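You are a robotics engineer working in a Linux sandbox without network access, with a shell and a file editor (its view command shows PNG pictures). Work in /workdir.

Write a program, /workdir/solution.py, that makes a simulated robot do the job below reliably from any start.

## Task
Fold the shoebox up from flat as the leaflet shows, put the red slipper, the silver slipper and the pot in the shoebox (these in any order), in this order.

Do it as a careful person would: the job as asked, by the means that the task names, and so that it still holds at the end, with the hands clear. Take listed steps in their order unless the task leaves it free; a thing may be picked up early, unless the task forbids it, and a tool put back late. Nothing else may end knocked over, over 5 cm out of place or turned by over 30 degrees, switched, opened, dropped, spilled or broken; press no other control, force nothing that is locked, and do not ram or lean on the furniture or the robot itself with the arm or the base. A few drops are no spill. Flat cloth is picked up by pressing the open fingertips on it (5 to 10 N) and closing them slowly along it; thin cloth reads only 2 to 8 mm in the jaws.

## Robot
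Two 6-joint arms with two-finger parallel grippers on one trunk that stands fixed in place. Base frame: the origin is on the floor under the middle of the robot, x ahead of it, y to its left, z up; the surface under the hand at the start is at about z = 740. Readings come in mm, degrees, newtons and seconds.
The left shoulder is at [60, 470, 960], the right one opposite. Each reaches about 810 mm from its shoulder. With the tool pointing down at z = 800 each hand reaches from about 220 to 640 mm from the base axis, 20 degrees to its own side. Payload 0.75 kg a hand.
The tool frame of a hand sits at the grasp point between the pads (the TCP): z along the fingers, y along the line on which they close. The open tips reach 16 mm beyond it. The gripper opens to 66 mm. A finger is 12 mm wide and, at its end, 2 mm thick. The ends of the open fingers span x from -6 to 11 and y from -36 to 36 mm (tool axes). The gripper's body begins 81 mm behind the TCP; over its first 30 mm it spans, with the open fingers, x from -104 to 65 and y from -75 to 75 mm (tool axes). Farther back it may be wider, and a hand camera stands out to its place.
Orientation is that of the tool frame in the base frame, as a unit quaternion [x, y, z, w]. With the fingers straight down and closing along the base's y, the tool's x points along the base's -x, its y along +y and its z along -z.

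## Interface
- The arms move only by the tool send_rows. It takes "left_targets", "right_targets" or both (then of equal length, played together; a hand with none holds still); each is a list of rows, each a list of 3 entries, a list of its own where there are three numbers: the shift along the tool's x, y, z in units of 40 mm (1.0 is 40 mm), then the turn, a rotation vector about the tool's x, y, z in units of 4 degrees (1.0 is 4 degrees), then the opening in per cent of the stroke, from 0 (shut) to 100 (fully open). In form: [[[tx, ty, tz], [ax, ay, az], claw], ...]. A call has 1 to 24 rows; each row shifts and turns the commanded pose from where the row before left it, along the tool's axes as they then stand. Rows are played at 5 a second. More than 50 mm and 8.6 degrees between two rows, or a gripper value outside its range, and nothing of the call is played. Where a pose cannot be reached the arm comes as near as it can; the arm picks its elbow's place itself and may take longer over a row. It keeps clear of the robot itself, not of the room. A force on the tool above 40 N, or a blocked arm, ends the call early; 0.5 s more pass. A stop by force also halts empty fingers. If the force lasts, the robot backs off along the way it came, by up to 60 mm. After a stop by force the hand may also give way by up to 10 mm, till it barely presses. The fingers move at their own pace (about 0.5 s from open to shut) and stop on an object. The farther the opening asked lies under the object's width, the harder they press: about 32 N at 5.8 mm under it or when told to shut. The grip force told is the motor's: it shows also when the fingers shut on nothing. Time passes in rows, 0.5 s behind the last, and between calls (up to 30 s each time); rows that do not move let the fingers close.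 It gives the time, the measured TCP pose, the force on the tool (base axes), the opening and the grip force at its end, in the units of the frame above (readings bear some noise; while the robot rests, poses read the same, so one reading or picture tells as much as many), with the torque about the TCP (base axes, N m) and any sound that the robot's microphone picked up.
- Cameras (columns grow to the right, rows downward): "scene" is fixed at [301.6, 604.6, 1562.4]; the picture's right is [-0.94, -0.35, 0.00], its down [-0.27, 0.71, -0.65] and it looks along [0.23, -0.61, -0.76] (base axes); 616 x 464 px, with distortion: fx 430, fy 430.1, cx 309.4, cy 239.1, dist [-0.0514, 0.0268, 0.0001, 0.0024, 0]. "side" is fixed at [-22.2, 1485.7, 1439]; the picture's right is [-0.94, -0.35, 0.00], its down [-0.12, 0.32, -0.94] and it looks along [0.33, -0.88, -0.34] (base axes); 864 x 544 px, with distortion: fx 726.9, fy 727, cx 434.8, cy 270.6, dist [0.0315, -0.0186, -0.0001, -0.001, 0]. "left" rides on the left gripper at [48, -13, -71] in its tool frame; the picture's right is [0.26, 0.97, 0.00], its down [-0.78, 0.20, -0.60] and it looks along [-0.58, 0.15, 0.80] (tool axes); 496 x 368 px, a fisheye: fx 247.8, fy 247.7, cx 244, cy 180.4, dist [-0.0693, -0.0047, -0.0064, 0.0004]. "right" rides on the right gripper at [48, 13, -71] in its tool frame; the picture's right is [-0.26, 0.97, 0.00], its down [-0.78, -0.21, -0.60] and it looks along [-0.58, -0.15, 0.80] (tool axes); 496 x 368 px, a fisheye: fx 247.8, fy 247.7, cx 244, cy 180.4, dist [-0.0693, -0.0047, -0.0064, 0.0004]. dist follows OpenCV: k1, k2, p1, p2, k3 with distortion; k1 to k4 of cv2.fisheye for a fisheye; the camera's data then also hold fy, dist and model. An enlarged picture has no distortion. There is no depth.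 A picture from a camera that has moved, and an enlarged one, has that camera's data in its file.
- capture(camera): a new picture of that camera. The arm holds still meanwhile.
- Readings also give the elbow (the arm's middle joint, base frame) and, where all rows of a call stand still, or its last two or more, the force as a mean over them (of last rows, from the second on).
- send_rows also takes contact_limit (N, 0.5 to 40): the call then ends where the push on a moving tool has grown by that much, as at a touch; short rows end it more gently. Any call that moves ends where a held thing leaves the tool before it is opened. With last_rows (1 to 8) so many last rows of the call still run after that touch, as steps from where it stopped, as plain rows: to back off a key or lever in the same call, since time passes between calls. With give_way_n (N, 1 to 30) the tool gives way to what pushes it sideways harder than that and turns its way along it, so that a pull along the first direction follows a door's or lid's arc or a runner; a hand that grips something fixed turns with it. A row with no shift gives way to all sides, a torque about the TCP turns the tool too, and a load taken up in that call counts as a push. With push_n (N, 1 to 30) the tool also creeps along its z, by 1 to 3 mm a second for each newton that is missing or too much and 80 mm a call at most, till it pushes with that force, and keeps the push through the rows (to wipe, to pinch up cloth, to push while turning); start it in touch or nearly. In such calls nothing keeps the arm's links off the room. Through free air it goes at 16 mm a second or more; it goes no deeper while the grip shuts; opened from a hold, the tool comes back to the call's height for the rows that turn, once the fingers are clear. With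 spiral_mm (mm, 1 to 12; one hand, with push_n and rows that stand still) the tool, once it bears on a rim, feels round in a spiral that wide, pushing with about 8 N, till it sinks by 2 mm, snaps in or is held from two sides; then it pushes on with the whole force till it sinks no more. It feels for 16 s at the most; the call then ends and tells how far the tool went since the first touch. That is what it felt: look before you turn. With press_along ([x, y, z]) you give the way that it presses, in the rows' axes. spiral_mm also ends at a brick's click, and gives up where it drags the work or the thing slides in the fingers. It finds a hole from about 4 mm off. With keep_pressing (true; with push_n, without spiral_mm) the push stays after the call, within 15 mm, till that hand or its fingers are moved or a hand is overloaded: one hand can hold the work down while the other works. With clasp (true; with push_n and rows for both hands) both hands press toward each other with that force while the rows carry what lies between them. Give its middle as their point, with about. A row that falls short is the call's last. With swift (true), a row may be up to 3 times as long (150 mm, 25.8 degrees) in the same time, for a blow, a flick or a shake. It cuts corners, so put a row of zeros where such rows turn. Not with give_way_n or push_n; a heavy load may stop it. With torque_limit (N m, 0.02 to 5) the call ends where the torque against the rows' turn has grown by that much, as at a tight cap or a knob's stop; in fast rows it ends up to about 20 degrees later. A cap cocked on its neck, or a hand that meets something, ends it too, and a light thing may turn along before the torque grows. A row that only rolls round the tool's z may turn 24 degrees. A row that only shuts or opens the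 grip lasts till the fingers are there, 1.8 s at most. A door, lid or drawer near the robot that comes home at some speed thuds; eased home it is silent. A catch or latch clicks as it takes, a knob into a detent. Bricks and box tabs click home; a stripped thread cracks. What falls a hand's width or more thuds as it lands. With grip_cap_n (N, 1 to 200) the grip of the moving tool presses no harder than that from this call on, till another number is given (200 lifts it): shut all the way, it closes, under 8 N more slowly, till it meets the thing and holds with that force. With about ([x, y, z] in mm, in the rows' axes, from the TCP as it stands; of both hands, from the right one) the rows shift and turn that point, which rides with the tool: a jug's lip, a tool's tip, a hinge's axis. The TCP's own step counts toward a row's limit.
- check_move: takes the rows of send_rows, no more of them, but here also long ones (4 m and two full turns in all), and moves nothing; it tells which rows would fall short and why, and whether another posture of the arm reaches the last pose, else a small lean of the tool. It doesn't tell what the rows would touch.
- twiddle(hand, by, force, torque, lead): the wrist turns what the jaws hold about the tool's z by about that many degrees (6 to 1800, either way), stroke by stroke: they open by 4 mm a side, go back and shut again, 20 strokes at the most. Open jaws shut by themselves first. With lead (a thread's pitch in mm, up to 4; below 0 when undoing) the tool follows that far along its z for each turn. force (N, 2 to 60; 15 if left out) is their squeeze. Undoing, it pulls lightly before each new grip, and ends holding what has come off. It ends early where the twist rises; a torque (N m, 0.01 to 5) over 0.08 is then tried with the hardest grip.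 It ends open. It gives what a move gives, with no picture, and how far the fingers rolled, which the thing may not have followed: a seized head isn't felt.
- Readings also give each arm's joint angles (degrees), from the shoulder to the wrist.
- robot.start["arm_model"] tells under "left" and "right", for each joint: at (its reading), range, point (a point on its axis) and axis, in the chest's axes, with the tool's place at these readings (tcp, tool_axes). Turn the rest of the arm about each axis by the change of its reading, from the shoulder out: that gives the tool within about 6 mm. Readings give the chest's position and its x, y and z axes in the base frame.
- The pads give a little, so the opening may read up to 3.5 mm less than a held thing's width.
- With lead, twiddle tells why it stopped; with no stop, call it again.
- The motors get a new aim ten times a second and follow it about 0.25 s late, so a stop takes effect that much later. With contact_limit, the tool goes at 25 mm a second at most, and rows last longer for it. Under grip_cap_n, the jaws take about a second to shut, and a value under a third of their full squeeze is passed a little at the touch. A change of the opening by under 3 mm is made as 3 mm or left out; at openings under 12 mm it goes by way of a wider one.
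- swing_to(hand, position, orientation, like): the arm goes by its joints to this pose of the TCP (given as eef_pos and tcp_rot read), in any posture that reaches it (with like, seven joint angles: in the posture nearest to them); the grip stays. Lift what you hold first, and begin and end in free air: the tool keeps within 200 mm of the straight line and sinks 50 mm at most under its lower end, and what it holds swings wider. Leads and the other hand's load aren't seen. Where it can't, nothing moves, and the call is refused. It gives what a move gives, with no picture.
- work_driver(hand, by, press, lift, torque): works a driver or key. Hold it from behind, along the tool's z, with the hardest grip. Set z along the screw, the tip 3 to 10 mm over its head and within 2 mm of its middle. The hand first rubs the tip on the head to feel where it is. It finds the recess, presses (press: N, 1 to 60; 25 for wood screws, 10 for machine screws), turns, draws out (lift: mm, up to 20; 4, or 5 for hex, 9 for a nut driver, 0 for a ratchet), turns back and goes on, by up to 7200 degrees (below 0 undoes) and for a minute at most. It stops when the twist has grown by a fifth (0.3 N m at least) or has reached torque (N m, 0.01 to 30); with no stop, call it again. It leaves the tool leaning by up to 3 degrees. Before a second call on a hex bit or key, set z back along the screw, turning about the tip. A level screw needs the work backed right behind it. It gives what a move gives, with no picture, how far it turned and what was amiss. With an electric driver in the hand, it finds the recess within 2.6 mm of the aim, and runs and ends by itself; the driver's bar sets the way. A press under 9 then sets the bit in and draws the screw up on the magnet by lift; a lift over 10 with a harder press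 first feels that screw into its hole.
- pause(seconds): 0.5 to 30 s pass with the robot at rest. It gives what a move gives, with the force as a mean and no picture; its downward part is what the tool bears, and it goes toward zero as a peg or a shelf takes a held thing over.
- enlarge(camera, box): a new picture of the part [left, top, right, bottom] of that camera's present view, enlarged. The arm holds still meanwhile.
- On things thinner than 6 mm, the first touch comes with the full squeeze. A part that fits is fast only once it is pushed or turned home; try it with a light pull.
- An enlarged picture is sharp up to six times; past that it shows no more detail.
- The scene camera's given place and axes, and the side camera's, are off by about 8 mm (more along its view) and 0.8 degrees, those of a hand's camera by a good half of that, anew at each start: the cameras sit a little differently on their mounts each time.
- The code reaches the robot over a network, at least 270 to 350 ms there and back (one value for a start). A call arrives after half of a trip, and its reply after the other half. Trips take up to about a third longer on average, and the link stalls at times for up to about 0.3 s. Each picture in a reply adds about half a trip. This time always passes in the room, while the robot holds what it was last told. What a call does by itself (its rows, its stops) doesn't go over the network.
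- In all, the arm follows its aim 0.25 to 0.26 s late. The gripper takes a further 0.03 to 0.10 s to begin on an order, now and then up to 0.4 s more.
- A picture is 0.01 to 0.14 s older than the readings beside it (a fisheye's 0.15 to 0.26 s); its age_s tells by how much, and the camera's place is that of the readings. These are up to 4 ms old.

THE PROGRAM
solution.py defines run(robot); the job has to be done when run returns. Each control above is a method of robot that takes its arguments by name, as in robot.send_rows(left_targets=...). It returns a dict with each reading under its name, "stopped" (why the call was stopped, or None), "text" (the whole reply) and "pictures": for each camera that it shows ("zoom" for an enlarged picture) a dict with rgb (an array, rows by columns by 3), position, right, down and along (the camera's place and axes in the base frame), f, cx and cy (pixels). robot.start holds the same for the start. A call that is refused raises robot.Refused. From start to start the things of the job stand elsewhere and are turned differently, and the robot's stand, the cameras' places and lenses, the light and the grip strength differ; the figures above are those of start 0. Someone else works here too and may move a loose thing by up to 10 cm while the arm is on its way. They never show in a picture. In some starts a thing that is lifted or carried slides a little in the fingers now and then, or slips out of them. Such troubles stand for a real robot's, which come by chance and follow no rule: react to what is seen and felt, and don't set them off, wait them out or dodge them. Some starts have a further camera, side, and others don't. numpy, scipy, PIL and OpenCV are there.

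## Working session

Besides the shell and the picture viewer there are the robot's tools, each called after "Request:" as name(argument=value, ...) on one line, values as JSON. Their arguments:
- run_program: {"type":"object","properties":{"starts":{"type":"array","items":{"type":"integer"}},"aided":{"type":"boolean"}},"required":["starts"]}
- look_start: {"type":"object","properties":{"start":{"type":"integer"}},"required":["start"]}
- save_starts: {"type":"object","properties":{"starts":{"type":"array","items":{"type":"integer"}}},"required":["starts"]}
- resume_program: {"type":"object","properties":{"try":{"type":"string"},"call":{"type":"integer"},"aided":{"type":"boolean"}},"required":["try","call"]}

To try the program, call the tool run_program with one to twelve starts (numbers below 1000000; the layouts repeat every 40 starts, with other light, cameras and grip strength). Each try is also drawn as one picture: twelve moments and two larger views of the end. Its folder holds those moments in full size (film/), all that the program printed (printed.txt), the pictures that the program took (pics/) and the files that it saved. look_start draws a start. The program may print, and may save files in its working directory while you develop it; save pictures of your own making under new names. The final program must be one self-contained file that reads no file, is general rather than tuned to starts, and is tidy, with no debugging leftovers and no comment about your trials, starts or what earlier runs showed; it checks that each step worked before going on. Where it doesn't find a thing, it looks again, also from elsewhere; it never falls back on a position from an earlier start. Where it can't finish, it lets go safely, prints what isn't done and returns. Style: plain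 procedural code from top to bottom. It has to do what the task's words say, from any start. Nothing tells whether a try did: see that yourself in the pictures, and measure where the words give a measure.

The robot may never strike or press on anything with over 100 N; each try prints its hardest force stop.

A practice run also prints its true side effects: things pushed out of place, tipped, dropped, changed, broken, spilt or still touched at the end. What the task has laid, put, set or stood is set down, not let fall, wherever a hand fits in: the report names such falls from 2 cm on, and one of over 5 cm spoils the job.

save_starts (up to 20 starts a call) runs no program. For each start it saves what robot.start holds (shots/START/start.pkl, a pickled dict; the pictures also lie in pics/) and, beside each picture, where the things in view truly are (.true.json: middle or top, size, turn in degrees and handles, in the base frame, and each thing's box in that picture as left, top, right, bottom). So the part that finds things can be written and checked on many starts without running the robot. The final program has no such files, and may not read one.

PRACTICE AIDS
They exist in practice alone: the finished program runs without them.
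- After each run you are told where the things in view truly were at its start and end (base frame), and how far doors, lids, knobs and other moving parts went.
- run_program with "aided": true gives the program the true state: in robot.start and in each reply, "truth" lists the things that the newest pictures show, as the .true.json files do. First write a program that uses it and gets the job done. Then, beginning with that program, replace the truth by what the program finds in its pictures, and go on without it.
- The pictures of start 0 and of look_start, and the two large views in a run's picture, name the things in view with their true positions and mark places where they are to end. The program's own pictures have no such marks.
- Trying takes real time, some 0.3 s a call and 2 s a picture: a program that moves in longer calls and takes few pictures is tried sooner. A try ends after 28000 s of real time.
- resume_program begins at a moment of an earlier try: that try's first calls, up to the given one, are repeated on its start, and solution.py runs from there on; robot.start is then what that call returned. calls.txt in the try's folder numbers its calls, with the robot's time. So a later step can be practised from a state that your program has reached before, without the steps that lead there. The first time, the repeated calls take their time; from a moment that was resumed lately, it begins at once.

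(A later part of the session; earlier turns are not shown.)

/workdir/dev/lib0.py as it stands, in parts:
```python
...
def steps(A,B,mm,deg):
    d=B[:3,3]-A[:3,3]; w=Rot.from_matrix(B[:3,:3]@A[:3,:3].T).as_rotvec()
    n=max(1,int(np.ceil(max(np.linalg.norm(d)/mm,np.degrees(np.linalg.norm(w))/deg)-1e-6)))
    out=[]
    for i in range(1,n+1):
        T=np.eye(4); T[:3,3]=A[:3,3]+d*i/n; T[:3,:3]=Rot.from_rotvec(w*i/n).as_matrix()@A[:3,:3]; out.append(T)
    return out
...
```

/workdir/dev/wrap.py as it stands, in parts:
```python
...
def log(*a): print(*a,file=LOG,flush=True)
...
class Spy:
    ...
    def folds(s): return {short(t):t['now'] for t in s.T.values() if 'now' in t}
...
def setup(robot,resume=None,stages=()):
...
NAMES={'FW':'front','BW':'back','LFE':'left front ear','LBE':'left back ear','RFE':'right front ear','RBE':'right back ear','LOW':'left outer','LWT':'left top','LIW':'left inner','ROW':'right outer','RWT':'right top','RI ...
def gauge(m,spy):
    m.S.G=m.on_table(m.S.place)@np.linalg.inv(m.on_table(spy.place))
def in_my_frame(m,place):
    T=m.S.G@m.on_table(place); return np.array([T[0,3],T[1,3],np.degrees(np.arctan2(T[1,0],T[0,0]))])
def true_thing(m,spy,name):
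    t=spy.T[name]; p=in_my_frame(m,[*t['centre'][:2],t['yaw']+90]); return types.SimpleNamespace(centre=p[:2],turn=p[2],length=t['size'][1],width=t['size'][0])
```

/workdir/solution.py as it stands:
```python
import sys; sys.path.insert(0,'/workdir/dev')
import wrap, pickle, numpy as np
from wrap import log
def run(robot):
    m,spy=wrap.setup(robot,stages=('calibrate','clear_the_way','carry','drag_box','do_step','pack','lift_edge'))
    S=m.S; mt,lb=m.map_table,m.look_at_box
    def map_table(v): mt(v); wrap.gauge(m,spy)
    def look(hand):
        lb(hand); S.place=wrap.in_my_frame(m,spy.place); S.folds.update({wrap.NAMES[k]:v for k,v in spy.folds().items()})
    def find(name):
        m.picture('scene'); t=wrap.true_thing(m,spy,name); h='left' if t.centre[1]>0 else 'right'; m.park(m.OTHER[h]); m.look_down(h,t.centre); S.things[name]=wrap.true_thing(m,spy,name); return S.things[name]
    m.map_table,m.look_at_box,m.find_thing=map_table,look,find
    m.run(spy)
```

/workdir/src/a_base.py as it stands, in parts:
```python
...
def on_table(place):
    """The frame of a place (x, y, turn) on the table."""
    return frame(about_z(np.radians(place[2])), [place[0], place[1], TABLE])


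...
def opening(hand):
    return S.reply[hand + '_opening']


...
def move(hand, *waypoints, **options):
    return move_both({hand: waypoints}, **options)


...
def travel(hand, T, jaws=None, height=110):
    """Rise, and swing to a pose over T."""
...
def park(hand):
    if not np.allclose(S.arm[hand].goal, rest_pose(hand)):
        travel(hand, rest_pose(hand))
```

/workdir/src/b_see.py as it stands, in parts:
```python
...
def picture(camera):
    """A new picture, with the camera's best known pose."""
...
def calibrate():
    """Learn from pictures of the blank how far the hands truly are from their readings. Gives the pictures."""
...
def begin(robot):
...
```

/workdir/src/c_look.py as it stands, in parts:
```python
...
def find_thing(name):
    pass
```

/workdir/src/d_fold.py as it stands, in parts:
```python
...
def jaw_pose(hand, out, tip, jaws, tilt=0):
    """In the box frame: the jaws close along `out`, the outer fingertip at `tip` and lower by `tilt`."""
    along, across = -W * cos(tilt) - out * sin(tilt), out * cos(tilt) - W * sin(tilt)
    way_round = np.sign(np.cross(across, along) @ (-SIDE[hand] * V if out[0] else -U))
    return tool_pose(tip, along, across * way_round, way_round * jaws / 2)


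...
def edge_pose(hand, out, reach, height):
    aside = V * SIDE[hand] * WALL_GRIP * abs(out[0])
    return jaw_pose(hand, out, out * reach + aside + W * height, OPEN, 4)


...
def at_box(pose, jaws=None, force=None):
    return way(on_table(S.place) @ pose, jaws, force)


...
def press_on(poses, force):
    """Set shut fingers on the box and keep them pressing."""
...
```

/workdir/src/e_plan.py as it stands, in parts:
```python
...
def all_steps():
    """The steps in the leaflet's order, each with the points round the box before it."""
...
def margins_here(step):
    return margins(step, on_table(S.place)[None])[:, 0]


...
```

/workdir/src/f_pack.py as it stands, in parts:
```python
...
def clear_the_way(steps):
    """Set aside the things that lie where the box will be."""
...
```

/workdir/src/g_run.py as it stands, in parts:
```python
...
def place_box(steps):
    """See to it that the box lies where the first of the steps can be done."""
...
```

View /workdir/start0/pics/000_scene.png

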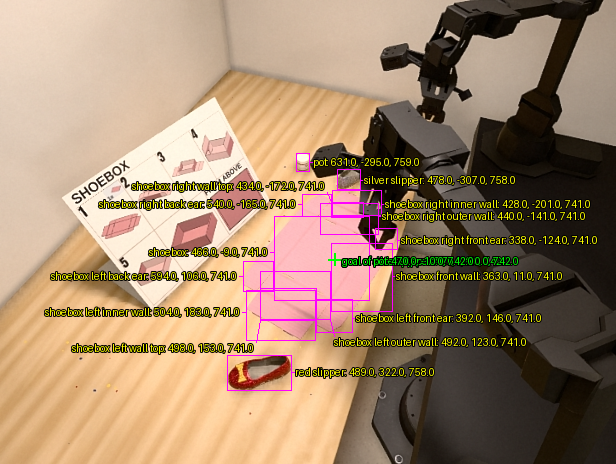

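```bash
cd /workdir; ls runs; ls runs/020_start39 | head; for r in runs/0{0,1,2}*_start39; do echo $r $(ls $r | grep -v -E 'film|pics' | tr '\n' ' ' | cut -c1-100); done | head -40
```

```text
003_start5
004_start39
005_start39
006_start19
006_start39
007_start39
008_start39
009_start39
010_start39
011_start39
012_start39
013_start39
014_start39
015_start39
016_start39
017_start39
018_start39
019_start19
019_start39
020_start39
021_start39
022_start39
023_start39
024_start39
025_start39
026_start39
027_start39
028_start39
029_start39
030_start39
031_start39
032_start39
033_start0
033_start10
033_start12
033_start13
033_start17
033_start2
033_start24
033_start29
033_start33
033_start37
033_start39
033_start8
034_start2
034_start39
035_start2
035_start39
calls.txt
film
film.png
log.txt
pics
pics.pkl
printed.txt
rec.pkl
solution.py
runs/004_start39 calls.txt printed.txt solution.py
runs/005_start39 calls.txt log.txt printed.txt rec.pkl solution.py
runs/006_start39 calls.txt log.txt printed.txt rec.pkl solution.py
runs/007_start39 calls.txt log.txt printed.txt rec.pkl solution.py
runs/008_start39 calls.txt log.txt printed.txt rec.pkl solution.py
runs/009_start39 calls.txt log.txt printed.txt rec.pkl solution.py
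runs/010_start39 calls.txt log.txt printed.txt rec.pkl solution.py
runs/011_start39 calls.txt log.txt printed.txt rec.pkl solution.py
runs/012_start39 calls.txt log.txt printed.txt rec.pkl solution.py
runs/013_start39 calls.txt log.txt printed.txt rec.pkl solution.py
runs/014_start39 calls.txt log.txt printed.txt rec.pkl solution.py
runs/015_start39 calls.txt log.txt printed.txt rec.pkl solution.py
runs/016_start39 calls.txt log.txt printed.txt rec.pkl solution.py
runs/017_start39 calls.txt log.txt printed.txt rec.pkl solution.py
runs/018_start39 calls.txt log.txt printed.txt rec.pkl solution.py
runs/019_start39 calls.txt id.pkl log.txt printed.txt rec.pkl solution.py
runs/020_start39 calls.txt log.txt printed.txt rec.pkl solution.py
runs/021_start39 calls.txt log.txt printed.txt rec.pkl solution.py
runs/022_start39 calls.txt log.txt printed.txt rec.pkl solution.py
runs/023_start39 calls.txt log.txt printed.txt rec.pkl solution.py
runs/024_start39 calls.txt log.txt printed.txt rec.pkl solution.py
runs/025_start39 calls.txt log.txt printed.txt rec.pkl solution.py
runs/026_start39 calls.txt log.txt printed.txt rec.pkl solution.py
runs/027_start39 calls.txt log.txt printed.txt rec.pkl solution.py
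runs/028_start39 calls.txt log.txt printed.txt rec.pkl solution.py
runs/029_start39 calls.txt log.txt printed.txt rec.pkl solution.py
```

```bash
cd /workdir; for n in 007 009 011 013 015 017; do echo "=== $n"; grep -v '^import\|^from\|^$' runs/${n}_start39/solution.py | cut -c1-190 | head -16; done
```

```text
=== 007
def run(robot):
    start(robot,CAL39); B=box()
    c=S.pics['side']['position']; p=np.array([400,60,880.]); d=p-c; d/=np.linalg.norm(d)
    z=np.array([0,0,-1.]); z-=d*(z@d)
    for y in (np.cross(z,d),-d):
        T=P(p,z,y)
        if T[0,0]>0: T=P(p,z,-y)
        mv(left=T,learn=True); settle('left'); zoom_at('side',p+[0,0,50],260); zoom_at('side',p+[0,0,0],140); REC[-1]['T']=here('left')
    L=lambda h:tipP(B,[-20,70,h],[0,-sd(30),-cd(30)],[0,1,0])
    mv(left=L(25),gl=0,learn=True); settle('left'); mv(left=L(-8),mm=6,tag='pin')
    R=lambda u,h,t=35:tipP(B,[u,-40,h],[sd(t),0,-cd(t)],[-1,0,0],1)
    log(np.degrees(ik('right',R(-143,0))))
    mv(right=R(-143,90),learn=True); mv(right=R(-143,15),learn=True); settle('right'); cap('right')
    mv(right=R(-143,-4),mm=4,tag='touch'); log(tip('right',B,1))
    for u in range(-140,-118,3):
        mv(right=R(u,-4),mm=3,tag=f'u{u}'); log('     ',tip('right',B,1))
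=== 009
def run(robot):
    start(robot,CAL39); B=box()
    R=lambda h:tipP(B,[20,-50,h],[0,sd(10),-cd(10)],[0,1,0])
    mv(right=R(60),gr=0,quiet=True); mv(right=R(15),learn=True,quiet=True); settle('right'); mv(right=R(-2),mm=6,tag='pin')
    for t,u,e in ((0,100,174.3),(12,-100,174.3),(22,100,174.3),(50,-100,174.3),(12,0,223)):
        B=box(); log('=== tilt',t,'u',u)
        L=lambda v,h:tipP(B,[u,e+v,h],[0,-sd(t),-cd(t)],[0,1,0],1)
        g=100
        if t<5: L=lambda v,h:tipP(B,[u,e+v,h],[0,-sd(4),-cd(4)],[0,1,0],1)
        mv(left=[sh(S.goal['left'],[0,0,30]),L(6,40)],learn=True,quiet=True); mv(left=L(6,8),learn=True,quiet=True); settle('left')
        mv(left=L(6,-1.5),mm=3,tag='touch'); log('     ',tip('left',B,1))
        for v in (0,-5,-10):
            mv(left=L(v,-1.5),mm=2,tag=f'v{v}'); log('     ',tip('left',B,1))
        for hh in (6,14,22):
            mv(left=L(-10-hh*hh/140,hh),mm=3,tag=f'h{hh}'); log('     ',tip('left',B,1))
        mv(left=L(10,30),tag='away')
=== 011
def run(robot):
    start(robot,CAL39)
    for cap_,top,b,dep in ((6,12,-1.3,-4),(8,20,-1.8,-5),(6,48,-1.3,-5)):
        B=box(); log('=== cap',cap_)
        L=lambda t,h,o=66,v=160:tipP(B,[0,v,h],[0,sd(t),-cd(t)],[0,1,0],-1,o)
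        mv(left=L(b,50),gl=100,learn=True,quiet=True); mv(left=L(b,10),learn=True,quiet=True); settle('left')
        mv(left=L(b,dep+2),mm=3,tag='touch'); log('      ',tip('left',B,1),tip('left',B,-1))
        mv(gl=0,grip_cap_n=cap_,hold=6,tag='close'); log('      ',tip('left',B,1),tip('left',B,-1),S.r['left_finger_force'])
        o=S.r['left_opening']; v=160+(66-o)/2
        for t in range(4,top+1,8 if top<30 else 11):
            mv(left=L(t,dep,o,v),deg=2,tag=f't{t}'); log('      ',tip('left',B,1),tip('left',B,-1))
        cap('left')
        mv(left=L(t,3,o,v),quiet=True); mv(left=L(t,30,o,v),gl=100,tag='up')
=== 013
def flip(h,su,v,name,cap_,dep,bias,pics=False):
    s=SIDE[h]; y=np.array([s,0,0]); f=-su*s
    def L(B,t,u,z,o): return tipP(B,[su*u,v,z],[su*sd(t),0,-cd(t)],y,f,o)
    def rep(): log('      ',tip(h,box(),f)[[0,2]],tip(h,box(),-f)[[0,2]],S.r[h+'_opening'],S.r[h+'_finger_force'],'A',now(name))
    B=box(); o=66; log('=== cap',cap_,'dep',dep,'bias',bias)
    mv(**{h:L(B,bias,72,50,o)},**g(h,100),quiet=True,grip_cap_n=cap_); mv(**{h:L(B,bias,72,12,o)},mm=6,learn=True,quiet=True); settle(h)
    mv(**{h:L(B,bias,72,dep,o)},mm=3,tag='touch'); rep()
    mv(**g(h,0),hold=8,tag='close'); rep()
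    if pics: tipzoom(h,-f)
    o2=S.r[h+'_opening']; u=72+(o-o2)/2
    for t in (0,1.5,3,6,10,16,22):
        r=mv(**{h:L(B,t,u,dep-1.5,o2)},deg=1.5,tag=f't{t:.0f}'); rep()
        if pics and t in (1.5,6): tipzoom(h,-f)
        if r[h+'_opening']<45: break
    mv(**{h:L(B,t,u,4,o2)},quiet=True,**g(h,100),hold=2)
    mv(**{h:L(B,0,u,50,66)},tag='up')
=== 015
def flip(h,su,v,name,cap_,dep,bias,top):
    s=SIDE[h]; y=np.array([s,0,0]); f=-su*s
    def L(B,t,u,z,o): return tipP(B,[su*u,v,z],[su*sd(t),0,-cd(t)],y,f,o)
    def rep(): log('      ',tip(h,box(),f)[[0,2]],tip(h,box(),-f)[[0,2]],S.r[h+'_opening'],S.r[h+'_finger_force'],'A',now(name))
    B=box(); o=66; a=now(name); log('=== cap',cap_,'dep',dep,'bias',bias)
    if a>15: o=min(66,57*cd(a)+10)
    mv(**{h:L(B,bias,69.5,70,o)},**g(h,o/.66),quiet=True,grip_cap_n=20); mv(**{h:L(B,bias,69.5,14,o)},mm=6,learn=True,quiet=True); settle(h)
    mv(**{h:L(B,bias,69.5,-3,o)},mm=3,tag='touch'); rep()
    if a<15: mv(**g(h,59/.66),hold=3,tag='close'); rep()
    else: mv(**g(h,0),hold=6,grip_cap_n=cap_,tag='close'); rep()
    o2=S.r[h+'_opening']; u=69.5+(o-o2)/2
    mv(**{h:L(B,1.5,u,dep,o2)},mm=3,deg=1,tag='load'); rep()
    if a<15: mv(**g(h,50/.66),grip_cap_n=cap_,hold=2,tag='cap'); rep()
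    for t in (8,16,24,32,42,52):
        if t>top: break
        r=mv(**{h:L(B,t,u,dep,o2)},deg=2,tag=f't{t:.0f}'); rep(); tt=t
=== 017
def run(robot):
    start(robot,CAL39)
    drag('left',378,-10)
    for h,su,name in (('right',1,'BW'),('left',-1,'FW')):
        s=SIDE[h]; o=OTHER[h]; park(o)
        for i in range(3):
            flip(h,[su,0,0],76,np.array([0,s*88,0]),np.array([s,0,0]),name)
            if now(name)>15: break
        else: return
        travel(h,tipP(box(),[su*100,s*90,100],DOWN,[s,0,0]))
        pin(o,-su*15,-s*70)
        arc(h,su,s*80,name,165)
        unpin(o)
    pin('right',0,-65)
    ear('left',-1); ear('left',1)
    cap('scene'); cap('left')
```

```bash
cd /workdir; for n in 013 015 016 017 018; do echo "=== $n"; grep -E '===|A ' runs/${n}_start39/log.txt | sed -E 's/ +/ /g' | cut -c1-70 | awk '/===/{printf "\n%s: ",$0;next}{printf "o%s A%.0f; ",$(NF-3),$NF}' | cut -c1-330 | head -9; done; grep -n 'def flip' -A24 dev/lib*.py | cut -c1-200 | head -60
```

```text
=== 013

=== cap 6 dep -2 bias -1.3: o65.9 A0; o64.4 A0; o60.8 A0; o47.9 A0; o30.0 A0; 
=== cap 12 dep -2 bias -1.3: o65.4 A0; o52.2 A0; o52.2 A1; o52.2 A3; o52.2 A4; o52.2 A7; o43.9 A0; 
=== 015

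=== cap 11 dep -12 bias -0.8: o65.4 A0; o62.5 A0; o62.3 A2; o62.3 A2; o49.4 A1; o65.9 A1; o65.9 A1; 
=== cap 11 dep -12 bias -0.8: o65.5 A1; o62.9 A1; o62.9 A3; o62.7 A3; o62.5 A10; o62.1 A19; o56.4 A26; o54.5 A34; o54.3 A44; o65.4 A17; o65.9 A17; 
=== cap 11 dep -12 bias -0.8: o65.4 A17; o52.6 A17; o52.4 A20; o52.2 A26; o52.1 A34; o50.9 A42; o50.5 A50; o50.2 A61; o65.0 A28; o65.9 A28; 
=== 016
o[-117.7 A41; o[-106.2 A58; o39. A78; o[-86.6 A79; o[-117.5 A44; o[-104.1 A61; o[-86.9 A79; o[-71.9 A97; o22. A49; o36. A61; o[-85.6 A80; o[-72.5 A97; o[-60.6 A118; o[-116.1 A61; o[-100.9 A64; o[-84.3 A82; o[-71.1 A100; o[-58.1 A123; o[-50.6 A137; o[-107. A73; o[-90. A76; o[-77.2 A90; o[-64. A112; o[-54.2 A135; o[-48.4 A144; o20
=== 017
o65.9 A0; o61.9 A0; o58.5 A0; o49.0 A0; o65.9 A0; o61.2 A0; o58.5 A0; o49.0 A0; o65.9 A0; o59.1 A-0; o58.5 A0; o48.8 A0; 
=== 018
dev/lib2.py:76:def flip(h,n,hinge,along,y,name,top=48,span=57.2):
dev/lib2.py-77-    """n: outward unit vector in box axes; hinge: its distance from the middle; along: offset vector"""
dev/lib2.py-78-    n=np.array(n,float); f=-np.sign(n@y); bias=-1.0
dev/lib2.py-79-    B=box(); a=now(name); d0=hinge+span+2.5-66
dev/lib2.py-80-    def L(t,d,z,o): return tipP(B,n*d+along+[0,0,z],n*sd(t)+[0,0,-cd(t)],y,f,o)
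dev/lib2.py-81-    def rep(): log('      ',[round(float(tip(h,box(),k)@n),1) for k in (f,-f)],S.r[h+'_opening'],S.r[h+'_finger_force'],'A',now(name))
dev/lib2.py-82-    travel(h,L(bias,d0,45,66)); H(h,L(bias,d0,14,66),mm=6,quiet=True,grip_cap_n=20); settle(h)
dev/lib2.py-83-    H(h,L(bias,d0,-3,66),mm=3,tag='touch'); rep()
dev/lib2.py-84-    H(h,(None,59),hold=3,tag='close'); rep()
dev/lib2.py-85-    o=S.r[h+'_opening']; d=d0+(66-o)/2
dev/lib2.py-86-    H(h,L(2,d-4,-7,o),mm=1.5,deg=1,tag='load'); rep()
dev/lib2.py-87-    H(h,[(None,50)]+[L(t,d-4-t*.12,-7,o) for t in (10,20)],deg=2,grip_cap_n=7,tag='roll'); rep()
dev/lib2.py-88-    ok=S.r[h+'_opening']>52; t=20
dev/lib2.py-89-    if ok: t=top; H(h,[L(x,d-4-x*.12,-7,o) for x in np.linspace(28,top,4)],deg=3,tag='roll'); rep()
dev/lib2.py-90-    d=d-2-t*.12
dev/lib2.py-91-    H(h,(L(t,d,-1,o),66),hold=2,grip_cap_n=200,quiet=True)
dev/lib2.py-92-    H(h,[L(t,d-3,8,66),L(t/2,d-3,12,66),L(0,d-3,15,66),L(0,d-3,70,66)],tag='up')
dev/lib2.py-93-def arc(h,su,v,name,top):
dev/lib2.py-94-    s=SIDE[h]; y=np.array([s,0,0]); f=su*s
dev/lib2.py-95-    B=box(); a=now(name)
dev/lib2.py-96-    def L(d,z): return tipP(B,[su*(76-d),v,z],DOWN,y,f,66)
dev/lib2.py-97-    def W(t):
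dev/lib2.py-98-        if t<84:
dev/lib2.py-99-            res=np.interp(t,[a,a+30,84],[57*sd(a)-2,16,15]); return L(-57*cd(t)+.1*res-sd(t)+2,1+57*sd(t)-res)
dev/lib2.py-100-        return L(-42*cd(t)-sd(t)+2,1+42*sd(t)-cd(t))
```

```bash
cd /workdir; cat > dev/aid.py <<'EOF'
import wrap, numpy as np
from wrap import log
def truthy(m,spy,box=True,things=True,pics=False):
    S=m.S; mt,lb=m.map_table,m.look_at_box
    def map_table(v): mt(v); wrap.gauge(m,spy)
    def sync():
        S.place=wrap.in_my_frame(m,spy.place); S.folds.update({wrap.NAMES[k]:v for k,v in spy.folds().items()})
    def look(hand,*a,**k):
        if pics: m.picture_of_box(hand)
        else: m.picture('scene')
        sync()
    def find(name,*a,**k):
        m.picture('scene'); S.things[name]=wrap.true_thing(m,spy,name); return S.things[name]
    m.map_table=map_table; m.sync=sync
    if box: m.look_at_box=look
    if things: m.find_thing=find
EOF
cat > solution.py <<'EOF'
import sys; sys.path.insert(0,'/workdir/dev')
import wrap, aid, pickle, numpy as np
from wrap import log
def run(robot):
    m,spy=wrap.setup(robot,stages=('calibrate','clear_the_way','drag_box','place_box'))
    aid.truthy(m,spy); S=m.S; U,V,W=np.eye(3); way,move,at_box=m.way,m.move,m.at_box; sin,cos=m.sin,m.cos; Z=np.zeros(3)
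    m.begin(spy); m.map_table(m.calibrate()); steps=m.all_steps()
    for n in m.PACKING: m.find_thing(n)
    m.clear_the_way(steps); m.place_box(steps)
    def trial(hand,out,edge,name,var):
        m.sync(); N=m.on_table(S.place)[:3,:3]@out; aside=V*m.SIDE[hand]*55*abs(out[0]); a0=spy.folds()[name]; p0=spy.place.copy(); t0=spy.t; A=[]
        def at(b,z,force=None,tilt=4,o=66,jaws=None): return at_box(m.jaw_pose(hand,out,out*(edge+b)+aside+W*z,o,tilt),jaws,force)
        def rot(t,o=66,force=None,b=-1): return at(b-o*(1-cos(t)),max(0,1.7-o*sin(t)),force,t,o)
        def rec(): A.append(f'{spy.folds()[name]:.1f}(o{m.opening(hand):.0f})')
        if var in('A','B'):
            c,ff,tilt=(2,0,4) if var=='A' else (4.5,7,8)
            move(hand,at(8,6,Z,tilt),mm=15); move(hand,at(7,0,None,tilt),way(force=-6*W),at(-2,0,-6*W-8*N,tilt),at(-1,0,-6*W-ff*N,tilt),mm=2.5)
            move(hand,way(jaws=0),wait=3,grip_cap_n=c); rec(); move(hand,way(force=-ff*N)); move(hand,at(-1,.3,None,tilt),mm=.1,ease=8); rec()
            move(hand,at(-1.5,3,None,tilt),mm=.7); rec(); move(hand,at(-3,10,None,tilt),mm=2); rec()
        if var=='C':
            move(hand,at(8,6,Z,8),mm=15); move(hand,at(7,0,None,8),way(force=-6*W),at(-1,0,-6*W-12*N,8),mm=2.5); rec()
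            move(hand,way(force=-10*N),at(-1.5,3,None,8),mm=1); rec(); move(hand,at(-3,10,None,8),mm=2); rec()
        if var in('F','G'):
            push=12 if var=='F' else 7
            move(hand,at(8,6,Z),mm=15); move(hand,at(7,0),way(force=-9*W),at(-1,0,-9*W-(push+3)*N),mm=2.5); rec()
            move(hand,rot(1.5,force=-9*W-push*N),rot(-2),degrees=.7); rec(); move(hand,rot(-9),degrees=1.5); rec()
        if var=='E':
            move(hand,at(8,6,Z),mm=15); move(hand,at(7,0),way(force=-9*W),at(-1,0,-10*W-13*N),mm=2.5); move(hand,way(jaws=50),wait=1,grip_cap_n=5); rec(); o=m.opening(hand)
            move(hand,rot(1.5,o,-12*W-11*N),rot(-2,o,-12*W-4*N),degrees=.7); rec(); move(hand,rot(-9,o),degrees=1.5); rec()
        if var=='S':
            move(hand,at(6,6,Z,2),mm=15); move(hand,at(4,0,None,2),way(force=-6*W),at(1,0,-6*W-4*N,2),way(force=-20*W),mm=2.5); move(hand,way(jaws=50),wait=3,grip_cap_n=9); rec(); o=m.opening(hand)
            move(hand,rot(1.5,o,b=0),rot(-2,o,-16*W,b=0),degrees=.7); rec(); move(hand,rot(-9,o,b=0),degrees=1.5); rec()
        a=spy.folds()[name]; d=spy.place-p0; t=spy.t-t0
        move(hand,way(jaws=66,force=Z),way(),way(),mm=12); move(hand,at(8,12),at(8,22),mm=12,grip_cap_n=200); rest=spy.folds()[name]
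        log(f'RES {name} {var} {"OK " if a>6.5 else "BAD"} from {a0:.1f}:',*A,f'rest {rest:.1f} moved {d} t{t:.0f}')
        if rest>.8: m.sync(); move(hand,at(-8,22,None,6),at(-8,2,None,6),way(force=-8*W),way(),way(force=Z),at(-8,12),mm=8)
    for rep in range(2):
      for k,name in ((0,'BW'),(1,'FW')):
        st=steps[k]; m.sync()
        w=st.options[m.margins_here(st).argmax()]; hand=w.hand; log('RES margin',m.margins_here(st),hand,S.place); m.park(hand); m.park(m.OTHER[hand]); m.press_on({m.OTHER[hand]:w.pin},22); out=U*st.across
        m.travel(hand,at_box(m.edge_pose(hand,out,140,0))[0],66); move(hand,at_box(m.edge_pose(hand,out,141,20)),mm=20)
        for var in 'FSEGCBA': trial(hand,out,133.2,name,var)
        m.park(hand)
EOF
```

```text
(no output)
```

Request:
run_program(starts=[2,39,8,13,24], aided=true)

```text
start 2: the program ran to its end; ended at 647 s after 329 calls; force stops 0; side effects: shoebox is still touched; picture: runs/036_start2/film.png
truly, at the start (base frame, mm): shoebox middle [344.0, 32.0, 741.0], turned -78.0 degrees; red slipper middle [330.0, 326.0, 758.0], turned -38.0 degrees; shoebox inside top [348.0, 33.0, 742.0], turned -78.0 degrees; silver slipper middle [346.0, -309.0, 758.0], turned 130.0 degrees; pot middle [460.0, -290.0, 759.0], turned -90.0 degrees; shoebox right front ear middle [272.0, -124.0, 741.0], turned to 0.0 degrees (shut 90.0, open 0.0); shoebox right wall top middle [379.0, -129.0, 741.0], turned to 0.0 degrees (shut 90.0, open 0.0); shoebox right outer wall middle [372.0, -99.0, 741.0], turned to 0.0 degrees (shut 90.0, open 0.0); shoebox right inner wall middle [385.0, -159.0, 741.0], turned to 0.0 degrees (shut 90.0, open 0.0); shoebox right back ear middle [474.0, -81.0, 741.0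], turned to 0.0 degrees (shut 90.0, open 0.0); shoebox front wall middle [242.0, 10.0, 741.0], turned to 0.0 degrees (shut 90.0, open 0.0); shoebox left front ear middle [214.0, 145.0, 741.0], turned to 0.0 degrees (shut 90.0, open 0.0); shoebox left outer wall middle [316.0, 164.0, 741.0], turned to 0.0 degrees (shut 90.0, open 0.0); shoebox back wall middle [446.0, 54.0, 741.0], turned to 0.0 degrees (shut 90.0, open 0.0); shoebox left wall top middle [309.0, 194.0, 741.0], turned to 0.0 degrees (shut 90.0, open 0.0); shoebox left inner wall middle [303.0, 224.0, 741.0], turned to 0.0 degrees (shut 90.0, open 0.0)
truly, at the end (base frame, mm): shoebox middle [329.0, 41.0, 741.0], turned -70.0 degrees; red slipper middle [321.0, 370.0, 758.0], turned -39.0 degrees; shoebox inside top [333.0, 42.0, 742.0], turned -70.0 degrees; silver slipper middle [331.0, -358.0, 758.0], turned 129.0 degrees; pot middle [469.0, -318.0, 759.0], turned -90.0 degrees; shoebox back wall middle [427.0, 77.0, 741.0], turned to 0.4 degrees (shut 90.0, open 0.0); shoebox left outer wall middle [282.0, 167.0, 741.0], turned to 0.1 degrees (shut 90.0, open 0.0); shoebox left back ear middle [378.0, 206.0, 741.0], turned to 0.0 degrees (shut 90.0, open 0.0); shoebox left wall top middle [271.0, 196.0, 741.0], turned to -0.1 degrees (shut 90.0, open 0.0); shoebox front wall middle [231.0, 4.0, 741.0], turned to -0.0 degrees (shut 90.0, open 0.0); shoebox right outer wall middle [376.0, -85.0, 741.0], turned to 0.0 degrees (shut 90.0, open 0.0); shoebox left inner wall middle [261.0, 224.0, 741.0], turned to -0.1 degrees (shut 90.0, open 0.0); shoebox right back ear middle [474.0, -52.0, 741.0], turned to -0.0 degrees (shut 90.0, open 0.0); shoebox left front ear middle [184.0, 134.0, 741.0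], turned to 0.2 degrees (shut 90.0, open 0.0); shoebox right wall top middle [387.0, -114.0, 741.0], turned to -0.0 degrees (shut 90.0, open 0.0); shoebox right front ear middle [281.0, -124.0, 741.0], turned to -0.0 degrees (shut 90.0, open 0.0)
truly, parts that move: shoebox right front ear turns from 90 (shut) to 0 (open) degrees: 0 at the start, 0 to 0 on the way, -0 at the end; shoebox right wall top turns from 90 (shut) to 0 (open) degrees: 0 at the start, 0 to 0 on the way, -0 at the end; shoebox right outer wall turns from 90 (shut) to 0 (open) degrees: 0 at the start, 0 to 0 on the way, 0 at the end; shoebox right inner wall turns from 90 (shut) to 0 (open) degrees: 0 at the start, 0 to 0 on the way, -0 at the end; shoebox right back ear turns from 90 (shut) to 0 (open) degrees: 0 at the start, 0 to 0.1 on the way, -0 at the end; shoebox front wall turns from 90 (shut) to 0 (open) degrees: 0 at the start, 0 to 0.1 on the way, -0 at the end; shoebox left front ear turns from 90 (shut) to 0 (open) degrees: 0 at the start, 0 to 0.2 on the way, 0.2 at the end; shoebox left outer wall turns from 90 (shut) to 0 (open) degrees: 0 at the start, 0 to 0.4 on the way, 0.1 at the end

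start 39: the program ran to its end; ended at 658 s after 316 calls; force stops 2, the hardest at 40 N; side effects: shoebox is still touched; picture: runs/036_start39/film.png
truly, at the start (base frame, mm): shoebox middle [411.0, -17.0, 741.0], turned -91.0 degrees; red slipper middle [403.0, 336.0, 758.0], turned -56.0 degrees; shoebox inside top [415.0, -17.0, 742.0], turned -91.0 degrees; silver slipper middle [327.0, -298.0, 758.0], turned 14.0 degrees; pot middle [534.0, -286.0, 759.0], turned -86.0 degrees; shoebox left front ear middle [311.0, 123.0, 741.0], turned to 0.0 degrees (shut 90.0, open 0.0); shoebox right front ear middle [305.0, -152.0, 741.0], turned to 0.0 degrees (shut 90.0, open 0.0); shoebox right outer wall middle [408.0, -152.0, 741.0], turned to 0.0 degrees (shut 90.0, open 0.0); shoebox right wall top middle [407.0, -182.0, 741.0], turned to 0.0 degrees (shut 90.0, open 0.0); shoebox front wall middle [307.0, -15.0, 741.0], turned to 0.0 degrees (shut 90.0, open 0.0); shoebox right inner wall middle [407.0, -213.0, 741.0], turned to 0.0 degrees (shut 90.0, open 0.0); shoebox left outer wall middle [414.0, 117.0, 741.0], turned to 0.0 degrees (shut 90.0, open 0.0); shoebox left wall top middle [415.0, 148.0, 741.0], turned to 0.0 degrees (shut 90.0, open 0.0); shoebox left inner wall middle [416.0, 178.0, 741.0], turned to 0.0 degrees (shut 90.0, open 0.0); shoebox right back ear middle [511.0, -157.0, 741.0], turned to 0.0 degrees (shut 90.0, open 0.0); shoebox left back ear middle [517.0, 118.0, 741.0], turned to 0.0 degrees (shut 90.0, open 0.0)
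truly, at the end (base frame, mm): shoebox middle [401.0, 19.0, 741.0], turned -56.0 degrees; red slipper middle [403.0, 336.0, 758.0], turned -56.0 degrees; shoebox inside top [404.0, 21.0, 742.0], turned -56.0 degrees; silver slipper middle [300.0, -353.0, 758.0], turned 13.0 degrees; pot middle [534.0, -286.0, 759.0], turned -86.0 degrees; shoebox back wall middle [488.0, 77.0, 741.0], turned to 0.5 degrees (shut 90.0, open 0.0); shoebox left outer wall middle [326.0, 131.0, 741.0], turned to 0.3 degrees (shut 90.0, open 0.0); shoebox left back ear middle [410.0, 190.0, 741.0], turned to 0.4 degrees (shut 90.0, open 0.0); shoebox left wall top middle [309.0, 156.0, 741.0], turned to 0.2 degrees (shut 90.0, open 0.0); shoebox front wall middle [314.0, -39.0, 741.0], turned to 0.4 degrees (shut 90.0, open 0.0); shoebox right outer wall middle [475.0, -93.0, 741.0], turned to 0.3 degrees (shut 90.0, open 0.0); shoebox left inner wall middle [293.0, 182.0, 741.0], turned to -0.1 degrees (shut 90.0, open 0.0); shoebox right back ear middle [563.0, -39.0, 741.0], turned to 0.3 degrees (shut 90.0, open 0.0); shoebox left front ear middle [239.0, 76.0, 742.0], turned to 0.7 degrees (shut 90.0, open 0.0); shoebox right wall top middle [492.0, -119.0, 741.0], turned to 0.1 degrees (shut 90.0, open 0.0); shoebox right front ear middle [391.0, -153.0, 741.0], turned to 0.2 degrees (shut 90.0, open 0.0)
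truly, parts that move: shoebox left front ear turns from 90 (shut) to 0 (open) degrees: 0 at the start, 0 to 0.7 on the way, 0.7 at the end; shoebox right front ear turns from 90 (shut) to 0 (open) degrees: 0 at the start, 0 to 0.3 on the way, 0.2 at the end; shoebox right outer wall turns from 90 (shut) to 0 (open) degrees: 0 at the start, -0.1 to 0.3 on the way, 0.3 at the end; shoebox right wall top turns from 90 (shut) to 0 (open) degrees: 0 at the start, 0 to 1 on the way, 0.1 at the end; shoebox front wall turns from 90 (shut) to 0 (open) degrees: 0 at the start, 0 to 10.9 on the way, 0.4 at the end; shoebox right inner wall turns from 90 (shut) to 0 (open) degrees: 0 at the start, -0.1 to 0 on the way, -0.1 at the end; shoebox left outer wall turns from 90 (shut) to 0 (open) degrees: 0 at the start, -0.1 to 0.5 on the way, 0.3 at the end; shoebox left wall top turns from 90 (shut) to 0 (open) degrees: 0 at the start, 0 to 0.7 on the way, 0.2 at the end

start 8: the program ran to its end; ended at 706 s after 329 calls; force stops 2, the hardest at 40 N; side effects: shoebox is still touched; picture: runs/036_start8/film.png
truly, at the start (base frame, mm): shoebox middle [434.0, -37.0, 741.0], turned -63.0 degrees; red slipper middle [361.0, 325.0, 758.0], turned 12.0 degrees; shoebox inside top [438.0, -35.0, 742.0], turned -63.0 degrees; silver slipper middle [445.0, -330.0, 758.0], turned -157.0 degrees; pot middle [583.0, -286.0, 759.0], turned -98.0 degrees; shoebox left wall top middle [360.0, 111.0, 741.0], turned to 0.0 degrees (shut 90.0, open 0.0); shoebox left inner wall middle [346.0, 138.0, 741.0], turned to 0.0 degrees (shut 90.0, open 0.0); shoebox left outer wall middle [374.0, 83.0, 741.0], turned to 0.0 degrees (shut 90.0, open 0.0); shoebox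 left front ear middle [280.0, 40.0, 741.0], turned to 0.0 degrees (shut 90.0, open 0.0); shoebox left back ear middle [464.0, 132.0, 741.0], turned to 0.0 degrees (shut 90.0, open 0.0); shoebox right front ear middle [404.0, -206.0, 741.0], turned to 0.0 degrees (shut 90.0, open 0.0); shoebox front wall middle [341.0, -84.0, 741.0], turned to 0.0 degrees (shut 90.0, open 0.0); shoebox right wall top middle [509.0, -185.0, 741.0], turned to 0.0 degrees (shut 90.0, open 0.0); shoebox right outer wall middle [495.0, -157.0, 741.0], turned to 0.0 degrees (shut 90.0, open 0.0); shoebox right inner wall middle [522.0, -212.0, 741.0], turned to 0.0 degrees (shut 90.0, open 0.0); shoebox back wall middle [528.0, 10.0, 741.0], turned to 0.0 degrees (shut 90.0, open 0.0)
truly, at the end (base frame, mm): shoebox middle [415.0, -43.0, 741.0], turned -122.0 degrees; red slipper middle [361.0, 325.0, 758.0], turned 12.0 degrees; shoebox inside top [418.0, -45.0, 742.0], turned -122.0 degrees; silver slipper middle [445.0, -384.0, 758.0], turned -156.0 degrees; pot middle [583.0, -286.0, 759.0], turned -98.0 degrees; shoebox back wall middle [503.0, -99.0, 741.0], turned to 0.8 degrees (shut 90.0, open 0.0); shoebox right outer wall middle [343.0, -157.0, 741.0], turned to 0.2 degrees (shut 90.0, open 0.0); shoebox right back ear middle [429.0, -215.0, 742.0], turned to 1.0 degrees (shut 90.0, open 0.0); shoebox right wall top middle [327.0, -183.0, 741.0], turned to 0.2 degrees (shut 90.0, open 0.0); shoebox front wall middle [326.0, 12.0, 741.0], turned to -0.0 degrees (shut 90.0, open 0.0); shoebox left outer wall middle [486.0, 71.0, 741.0], turned to 0.3 degrees (shut 90.0, open 0.0); shoebox right inner wall middle [311.0, -209.0, 741.0], turned to -0.1 degrees (shut 90.0, open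 0.0); shoebox left back ear middle [575.0, 19.0, 742.0], turned to 0.3 degrees (shut 90.0, open 0.0); shoebox right front ear middle [254.0, -105.0, 741.0], turned to 0.3 degrees (shut 90.0, open 0.0); shoebox left wall top middle [503.0, 97.0, 741.0], turned to 0.1 degrees (shut 90.0, open 0.0); shoebox left front ear middle [401.0, 128.0, 741.0], turned to 0.2 degrees (shut 90.0, open 0.0)
truly, parts that move: shoebox left wall top turns from 90 (shut) to 0 (open) degrees: 0 at the start, 0 to 1 on the way, 0.1 at the end; shoebox left inner wall turns from 90 (shut) to 0 (open) degrees: 0 at the start, -0.1 to 0 on the way, -0.1 at the end; shoebox left outer wall turns from 90 (shut) to 0 (open) degrees: 0 at the start, -0.1 to 0.4 on the way, 0.3 at the end; shoebox left front ear turns from 90 (shut) to 0 (open) degrees: 0 at the start, 0 to 0.3 on the way, 0.2 at the end; shoebox left back ear turns from 90 (shut) to 0 (open) degrees: 0 at the start, 0 to 0.3 on the way, 0.3 at the end; shoebox right front ear turns from 90 (shut) to 0 (open) degrees: 0 at the start, 0 to 0.5 on the way, 0.3 at the end; shoebox front wall turns from 90 (shut) to 0 (open) degrees: 0 at the start, 0 to 5.4 on the way, -0 at the end; shoebox right wall top turns from 90 (shut) to 0 (open) degrees: 0 at the start, 0 to 0.6 on the way, 0.2 at the end

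start 13: the program crashed; ended at 171 s after 98 calls; force stops 0; side effects: none; picture: runs/036_start13/film.png
truly, at the start (base frame, mm): shoebox middle [333.0, -46.0, 741.0], turned -56.0 degrees; red slipper middle [356.0, 263.0, 758.0], turned 53.0 degrees; shoebox inside top [336.0, -44.0, 742.0], turned -56.0 degrees; silver slipper middle [329.0, -360.0, 758.0], turned 19.0 degrees; pot middle [484.0, -341.0, 759.0], turned -74.0 degrees; shoebox back wall middle [420.0, 12.0, 741.0], turned to 0.0 degrees (shut 90.0, open 0.0); shoebox left back ear middle [341.0, 126.0, 741.0], turned to 0.0 degrees (shut 90.0, open 0.0); shoebox left outer wall middle [258.0, 65.0, 741.0], turned to 0.0 degrees (shut 90.0, open 0.0); shoebox left wall top middle [240.0, 91.0, 741.0], turned to 0.0 degrees (shut 90.0, open 0.0); shoebox left inner wall middle [223.0, 116.0, 741.0], turned to 0.0 degrees (shut 90.0, open 0.0); shoebox front wall middle [246.0, -105.0, 741.0], turned to 0.0 degrees (shut 90.0, open 0.0); shoebox left front ear middle [170.0, 10.0, 741.0], turned to 0.0 degrees (shut 90.0, open 0.0); shoebox right back ear middle [496.0, -103.0, 741.0], turned to 0.0 degrees (shut 90.0, open 0.0); shoebox right inner wall middle [443.0, -208.0, 741.0], turned to 0.0 degrees (shut 90.0, open 0.0); shoebox right front ear middle [325.0, -218.0, 741.0], turned to 0.0 degrees (shut 90.0, open 0.0); shoebox right outer wall middle [408.0, -158.0, 741.0], turned to 0.0 degrees (shut 90.0, open 0.0)
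truly, at the end (base frame, mm): shoebox middle [333.0, -46.0, 741.0], turned -56.0 degrees; red slipper middle [408.0, 359.0, 758.0], turned 54.0 degrees; shoebox inside top [336.0, -44.0, 742.0], turned -56.0 degrees; silver slipper middle [329.0, -360.0, 758.0], turned 19.0 degrees; pot middle [484.0, -341.0, 759.0], turned -74.0 degrees; shoebox left wall top middle [240.0, 91.0, 741.0], turned to 0.0 degrees (shut 90.0, open 0.0); shoebox left outer wall middle [258.0, 65.0, 741.0], turned to 0.0 degrees (shut 90.0, open 0.0); shoebox left inner wall middle [223.0, 116.0, 741.0], turned to 0.0 degrees (shut 90.0, open 0.0); shoebox left back ear middle [341.0, 126.0, 741.0], turned to 0.0 degrees (shut 90.0, open 0.0); shoebox left front ear middle [170.0, 10.0, 741.0], turned to 0.0 degrees (shut 90.0, open 0.0); shoebox back wall middle [420.0, 12.0, 741.0], turned to 0.0 degrees (shut 90.0, open 0.0); shoebox front wall middle [246.0, -105.0, 741.0], turned to 0.0 degrees (shut 90.0, open 0.0); shoebox right front ear middle [325.0, -218.0, 741.0], turned to 0.0 degrees (shut 90.0, open 0.0); shoebox right inner wall middle [443.0, -208.0, 741.0], turned to 0.0 degrees (shut 90.0, open 0.0); shoebox right wall top middle [426.0, -183.0, 741.0], turned to 0.0 degrees (shut 90.0, open 0.0); shoebox right outer wall middle [408.0, -158.0, 741.0], turned to 0.0 degrees (shut 90.0, open 0.0)
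truly, parts that move: shoebox back wall turns from 90 (shut) to 0 (open) degrees: 0 at the start, 0 to 0 on the way, 0 at the end; shoebox left back ear turns from 90 (shut) to 0 (open) degrees: 0 at the start, 0 to 0 on the way, 0 at the end; shoebox left outer wall turns from 90 (shut) to 0 (open) degrees: 0 at the start, 0 to 0 on the way, 0 at the end; shoebox left wall top turns from 90 (shut) to 0 (open) degrees: 0 at the start, 0 to 0 on the way, 0 at the end; shoebox left inner wall turns from 90 (shut) to 0 (open) degrees: 0 at the start, 0 to 0 on the way, 0 at the end; shoebox front wall turns from 90 (shut) to 0 (open) degrees: 0 at the start, 0 to 0 on the way, 0 at the end; shoebox left front ear turns from 90 (shut) to 0 (open) degrees: 0 at the start, 0 to 0 on the way, 0 at the end; shoebox right back ear turns from 90 (shut) to 0 (open) degrees: 0 at the start, 0 to 0 on the way, 0 at the end
Traceback (most recent call last):
  File "solution.py", line 9, in run
    m.clear_the_way(steps); m.place_box(steps)
                            ~~~~~~~~~~~^^^^^^^
  File "/workdir/dev/wrap.py", line 59, in f
    open(f'state_{spy.n:04d}.pkl','wb').write(snap(m.S)); log(f'> {name} {a[0][0].name if name=="do_step" else a[0] if name in ("carry","drag_box") else ""} @{spy.n} {spy.state()}'); r=g(*a,**k)
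                                                                                                                                                                                         ~^^^^^^^^
  File "/workdir/runs/036_start13/sol_used.py", line 1203, in place_box
    raise Stuck(f'the shoebox cannot be brought within reach for {steps[0].name}')
sol.Stuck: the shoebox cannot be brought within reach for the back wall

start 24: the program ran to its end; ended at 679 s after 326 calls; force stops 0; side effects: shoebox is still touched; picture: runs/036_start24/film.png
truly, at the start (base frame, mm): shoebox middle [475.0, -89.0, 741.0], turned -89.0 degrees; red slipper middle [352.0, 223.0, 758.0], turned 113.0 degrees; shoebox inside top [479.0, -89.0, 742.0], turned -89.0 degrees; silver slipper middle [405.0, -381.0, 758.0], turned 101.0 degrees; pot middle [562.0, -386.0, 759.0], turned -104.0 degrees; shoebox left front ear middle [369.0, 46.0, 741.0], turned to 0.0 degrees (shut 90.0, open 0.0); shoebox front wall middle [371.0, -92.0, 741.0], turned to 0.0 degrees (shut 90.0, open 0.0); shoebox left outer wall middle [472.0, 45.0, 741.0], turned to 0.0 degrees (shut 90.0, open 0.0); shoebox left wall top middle [472.0, 76.0, 741.0], turned to 0.0 degrees (shut 90.0, open 0.0); shoebox left inner wall middle [471.0, 106.0, 741.0], turned to 0.0 degrees (shut 90.0, open 0.0); shoebox right inner wall middle [479.0, -285.0, 741.0], turned to 0.0 degrees (shut 90.0, open 0.0); shoebox right front ear middle [375.0, -229.0, 741.0], turned to 0.0 degrees (shut 90.0, open 0.0); shoebox right wall top middle [478.0, -255.0, 741.0], turned to 0.0 degrees (shut 90.0, open 0.0); shoebox right outer wall middle [478.0, -224.0, 741.0], turned to 0.0 degrees (shut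 90.0, open 0.0); shoebox right back ear middle [581.0, -225.0, 741.0], turned to 0.0 degrees (shut 90.0, open 0.0); shoebox left back ear middle [575.0, 50.0, 741.0], turned to 0.0 degrees (shut 90.0, open 0.0)
truly, at the end (base frame, mm): shoebox middle [415.0, -45.0, 741.0], turned -127.0 degrees; red slipper middle [383.0, 337.0, 758.0], turned 114.0 degrees; shoebox inside top [418.0, -47.0, 742.0], turned -127.0 degrees; silver slipper middle [405.0, -381.0, 758.0], turned 101.0 degrees; pot middle [562.0, -386.0, 759.0], turned -104.0 degrees; shoebox back wall middle [498.0, -107.0, 741.0], turned to 0.3 degrees (shut 90.0, open 0.0); shoebox right outer wall middle [334.0, -153.0, 741.0], turned to 0.1 degrees (shut 90.0, open 0.0); shoebox right back ear middle [415.0, -217.0, 741.0], turned to 0.3 degrees (shut 90.0, open 0.0); shoebox right wall top middle [316.0, -177.0, 741.0], turned to 0.2 degrees (shut 90.0, open 0.0); shoebox front wall middle [331.0, 18.0, 741.0], turned to -0.0 degrees (shut 90.0, open 0.0); shoebox left outer wall middle [495.0, 63.0, 741.0], turned to 0.3 degrees (shut 90.0, open 0.0); shoebox right inner wall middle [298.0, -202.0, 741.0], turned to -0.1 degrees (shut 90.0, open 0.0); shoebox left back ear middle [579.0, 5.0, 741.0], turned to 0.3 degrees (shut 90.0, open 0.0); shoebox right front ear middle [250.0, -94.0, 741.0], turned to 0.5 degrees (shut 90.0, open 0.0); shoebox left wall top middle [513.0, 88.0, 741.0], turned to 0.1 degrees (shut 90.0, open 0.0); shoebox left front ear middle [414.0, 127.0, 741.0], turned to 0.2 degrees (shut 90.0, open 0.0)
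truly, parts that move: shoebox left front ear turns from 90 (shut) to 0 (open) degrees: 0 at the start, 0 to 0.2 on the way, 0.2 at the end; shoebox front wall turns from 90 (shut) to 0 (open) degrees: 0 at the start, 0 to 10.9 on the way, -0 at the end; shoebox left outer wall turns from 90 (shut) to 0 (open) degrees: 0 at the start, -0.1 to 0.4 on the way, 0.3 at the end; shoebox left wall top turns from 90 (shut) to 0 (open) degrees: 0 at the start, 0 to 0.5 on the way, 0.1 at the end; shoebox left inner wall turns from 90 (shut) to 0 (open) degrees: 0 at the start, 0 to 0.2 on the way, -0 at the end; shoebox right inner wall turns from 90 (shut) to 0 (open) degrees: 0 at the start, -0.1 to 0 on the way, -0.1 at the end; shoebox right front ear turns from 90 (shut) to 0 (open) degrees: 0 at the start, 0 to 0.5 on the way, 0.5 at the end; shoebox right wall top turns from 90 (shut) to 0 (open) degrees: 0 at the start, 0 to 0.7 on the way, 0.2 at the end
```

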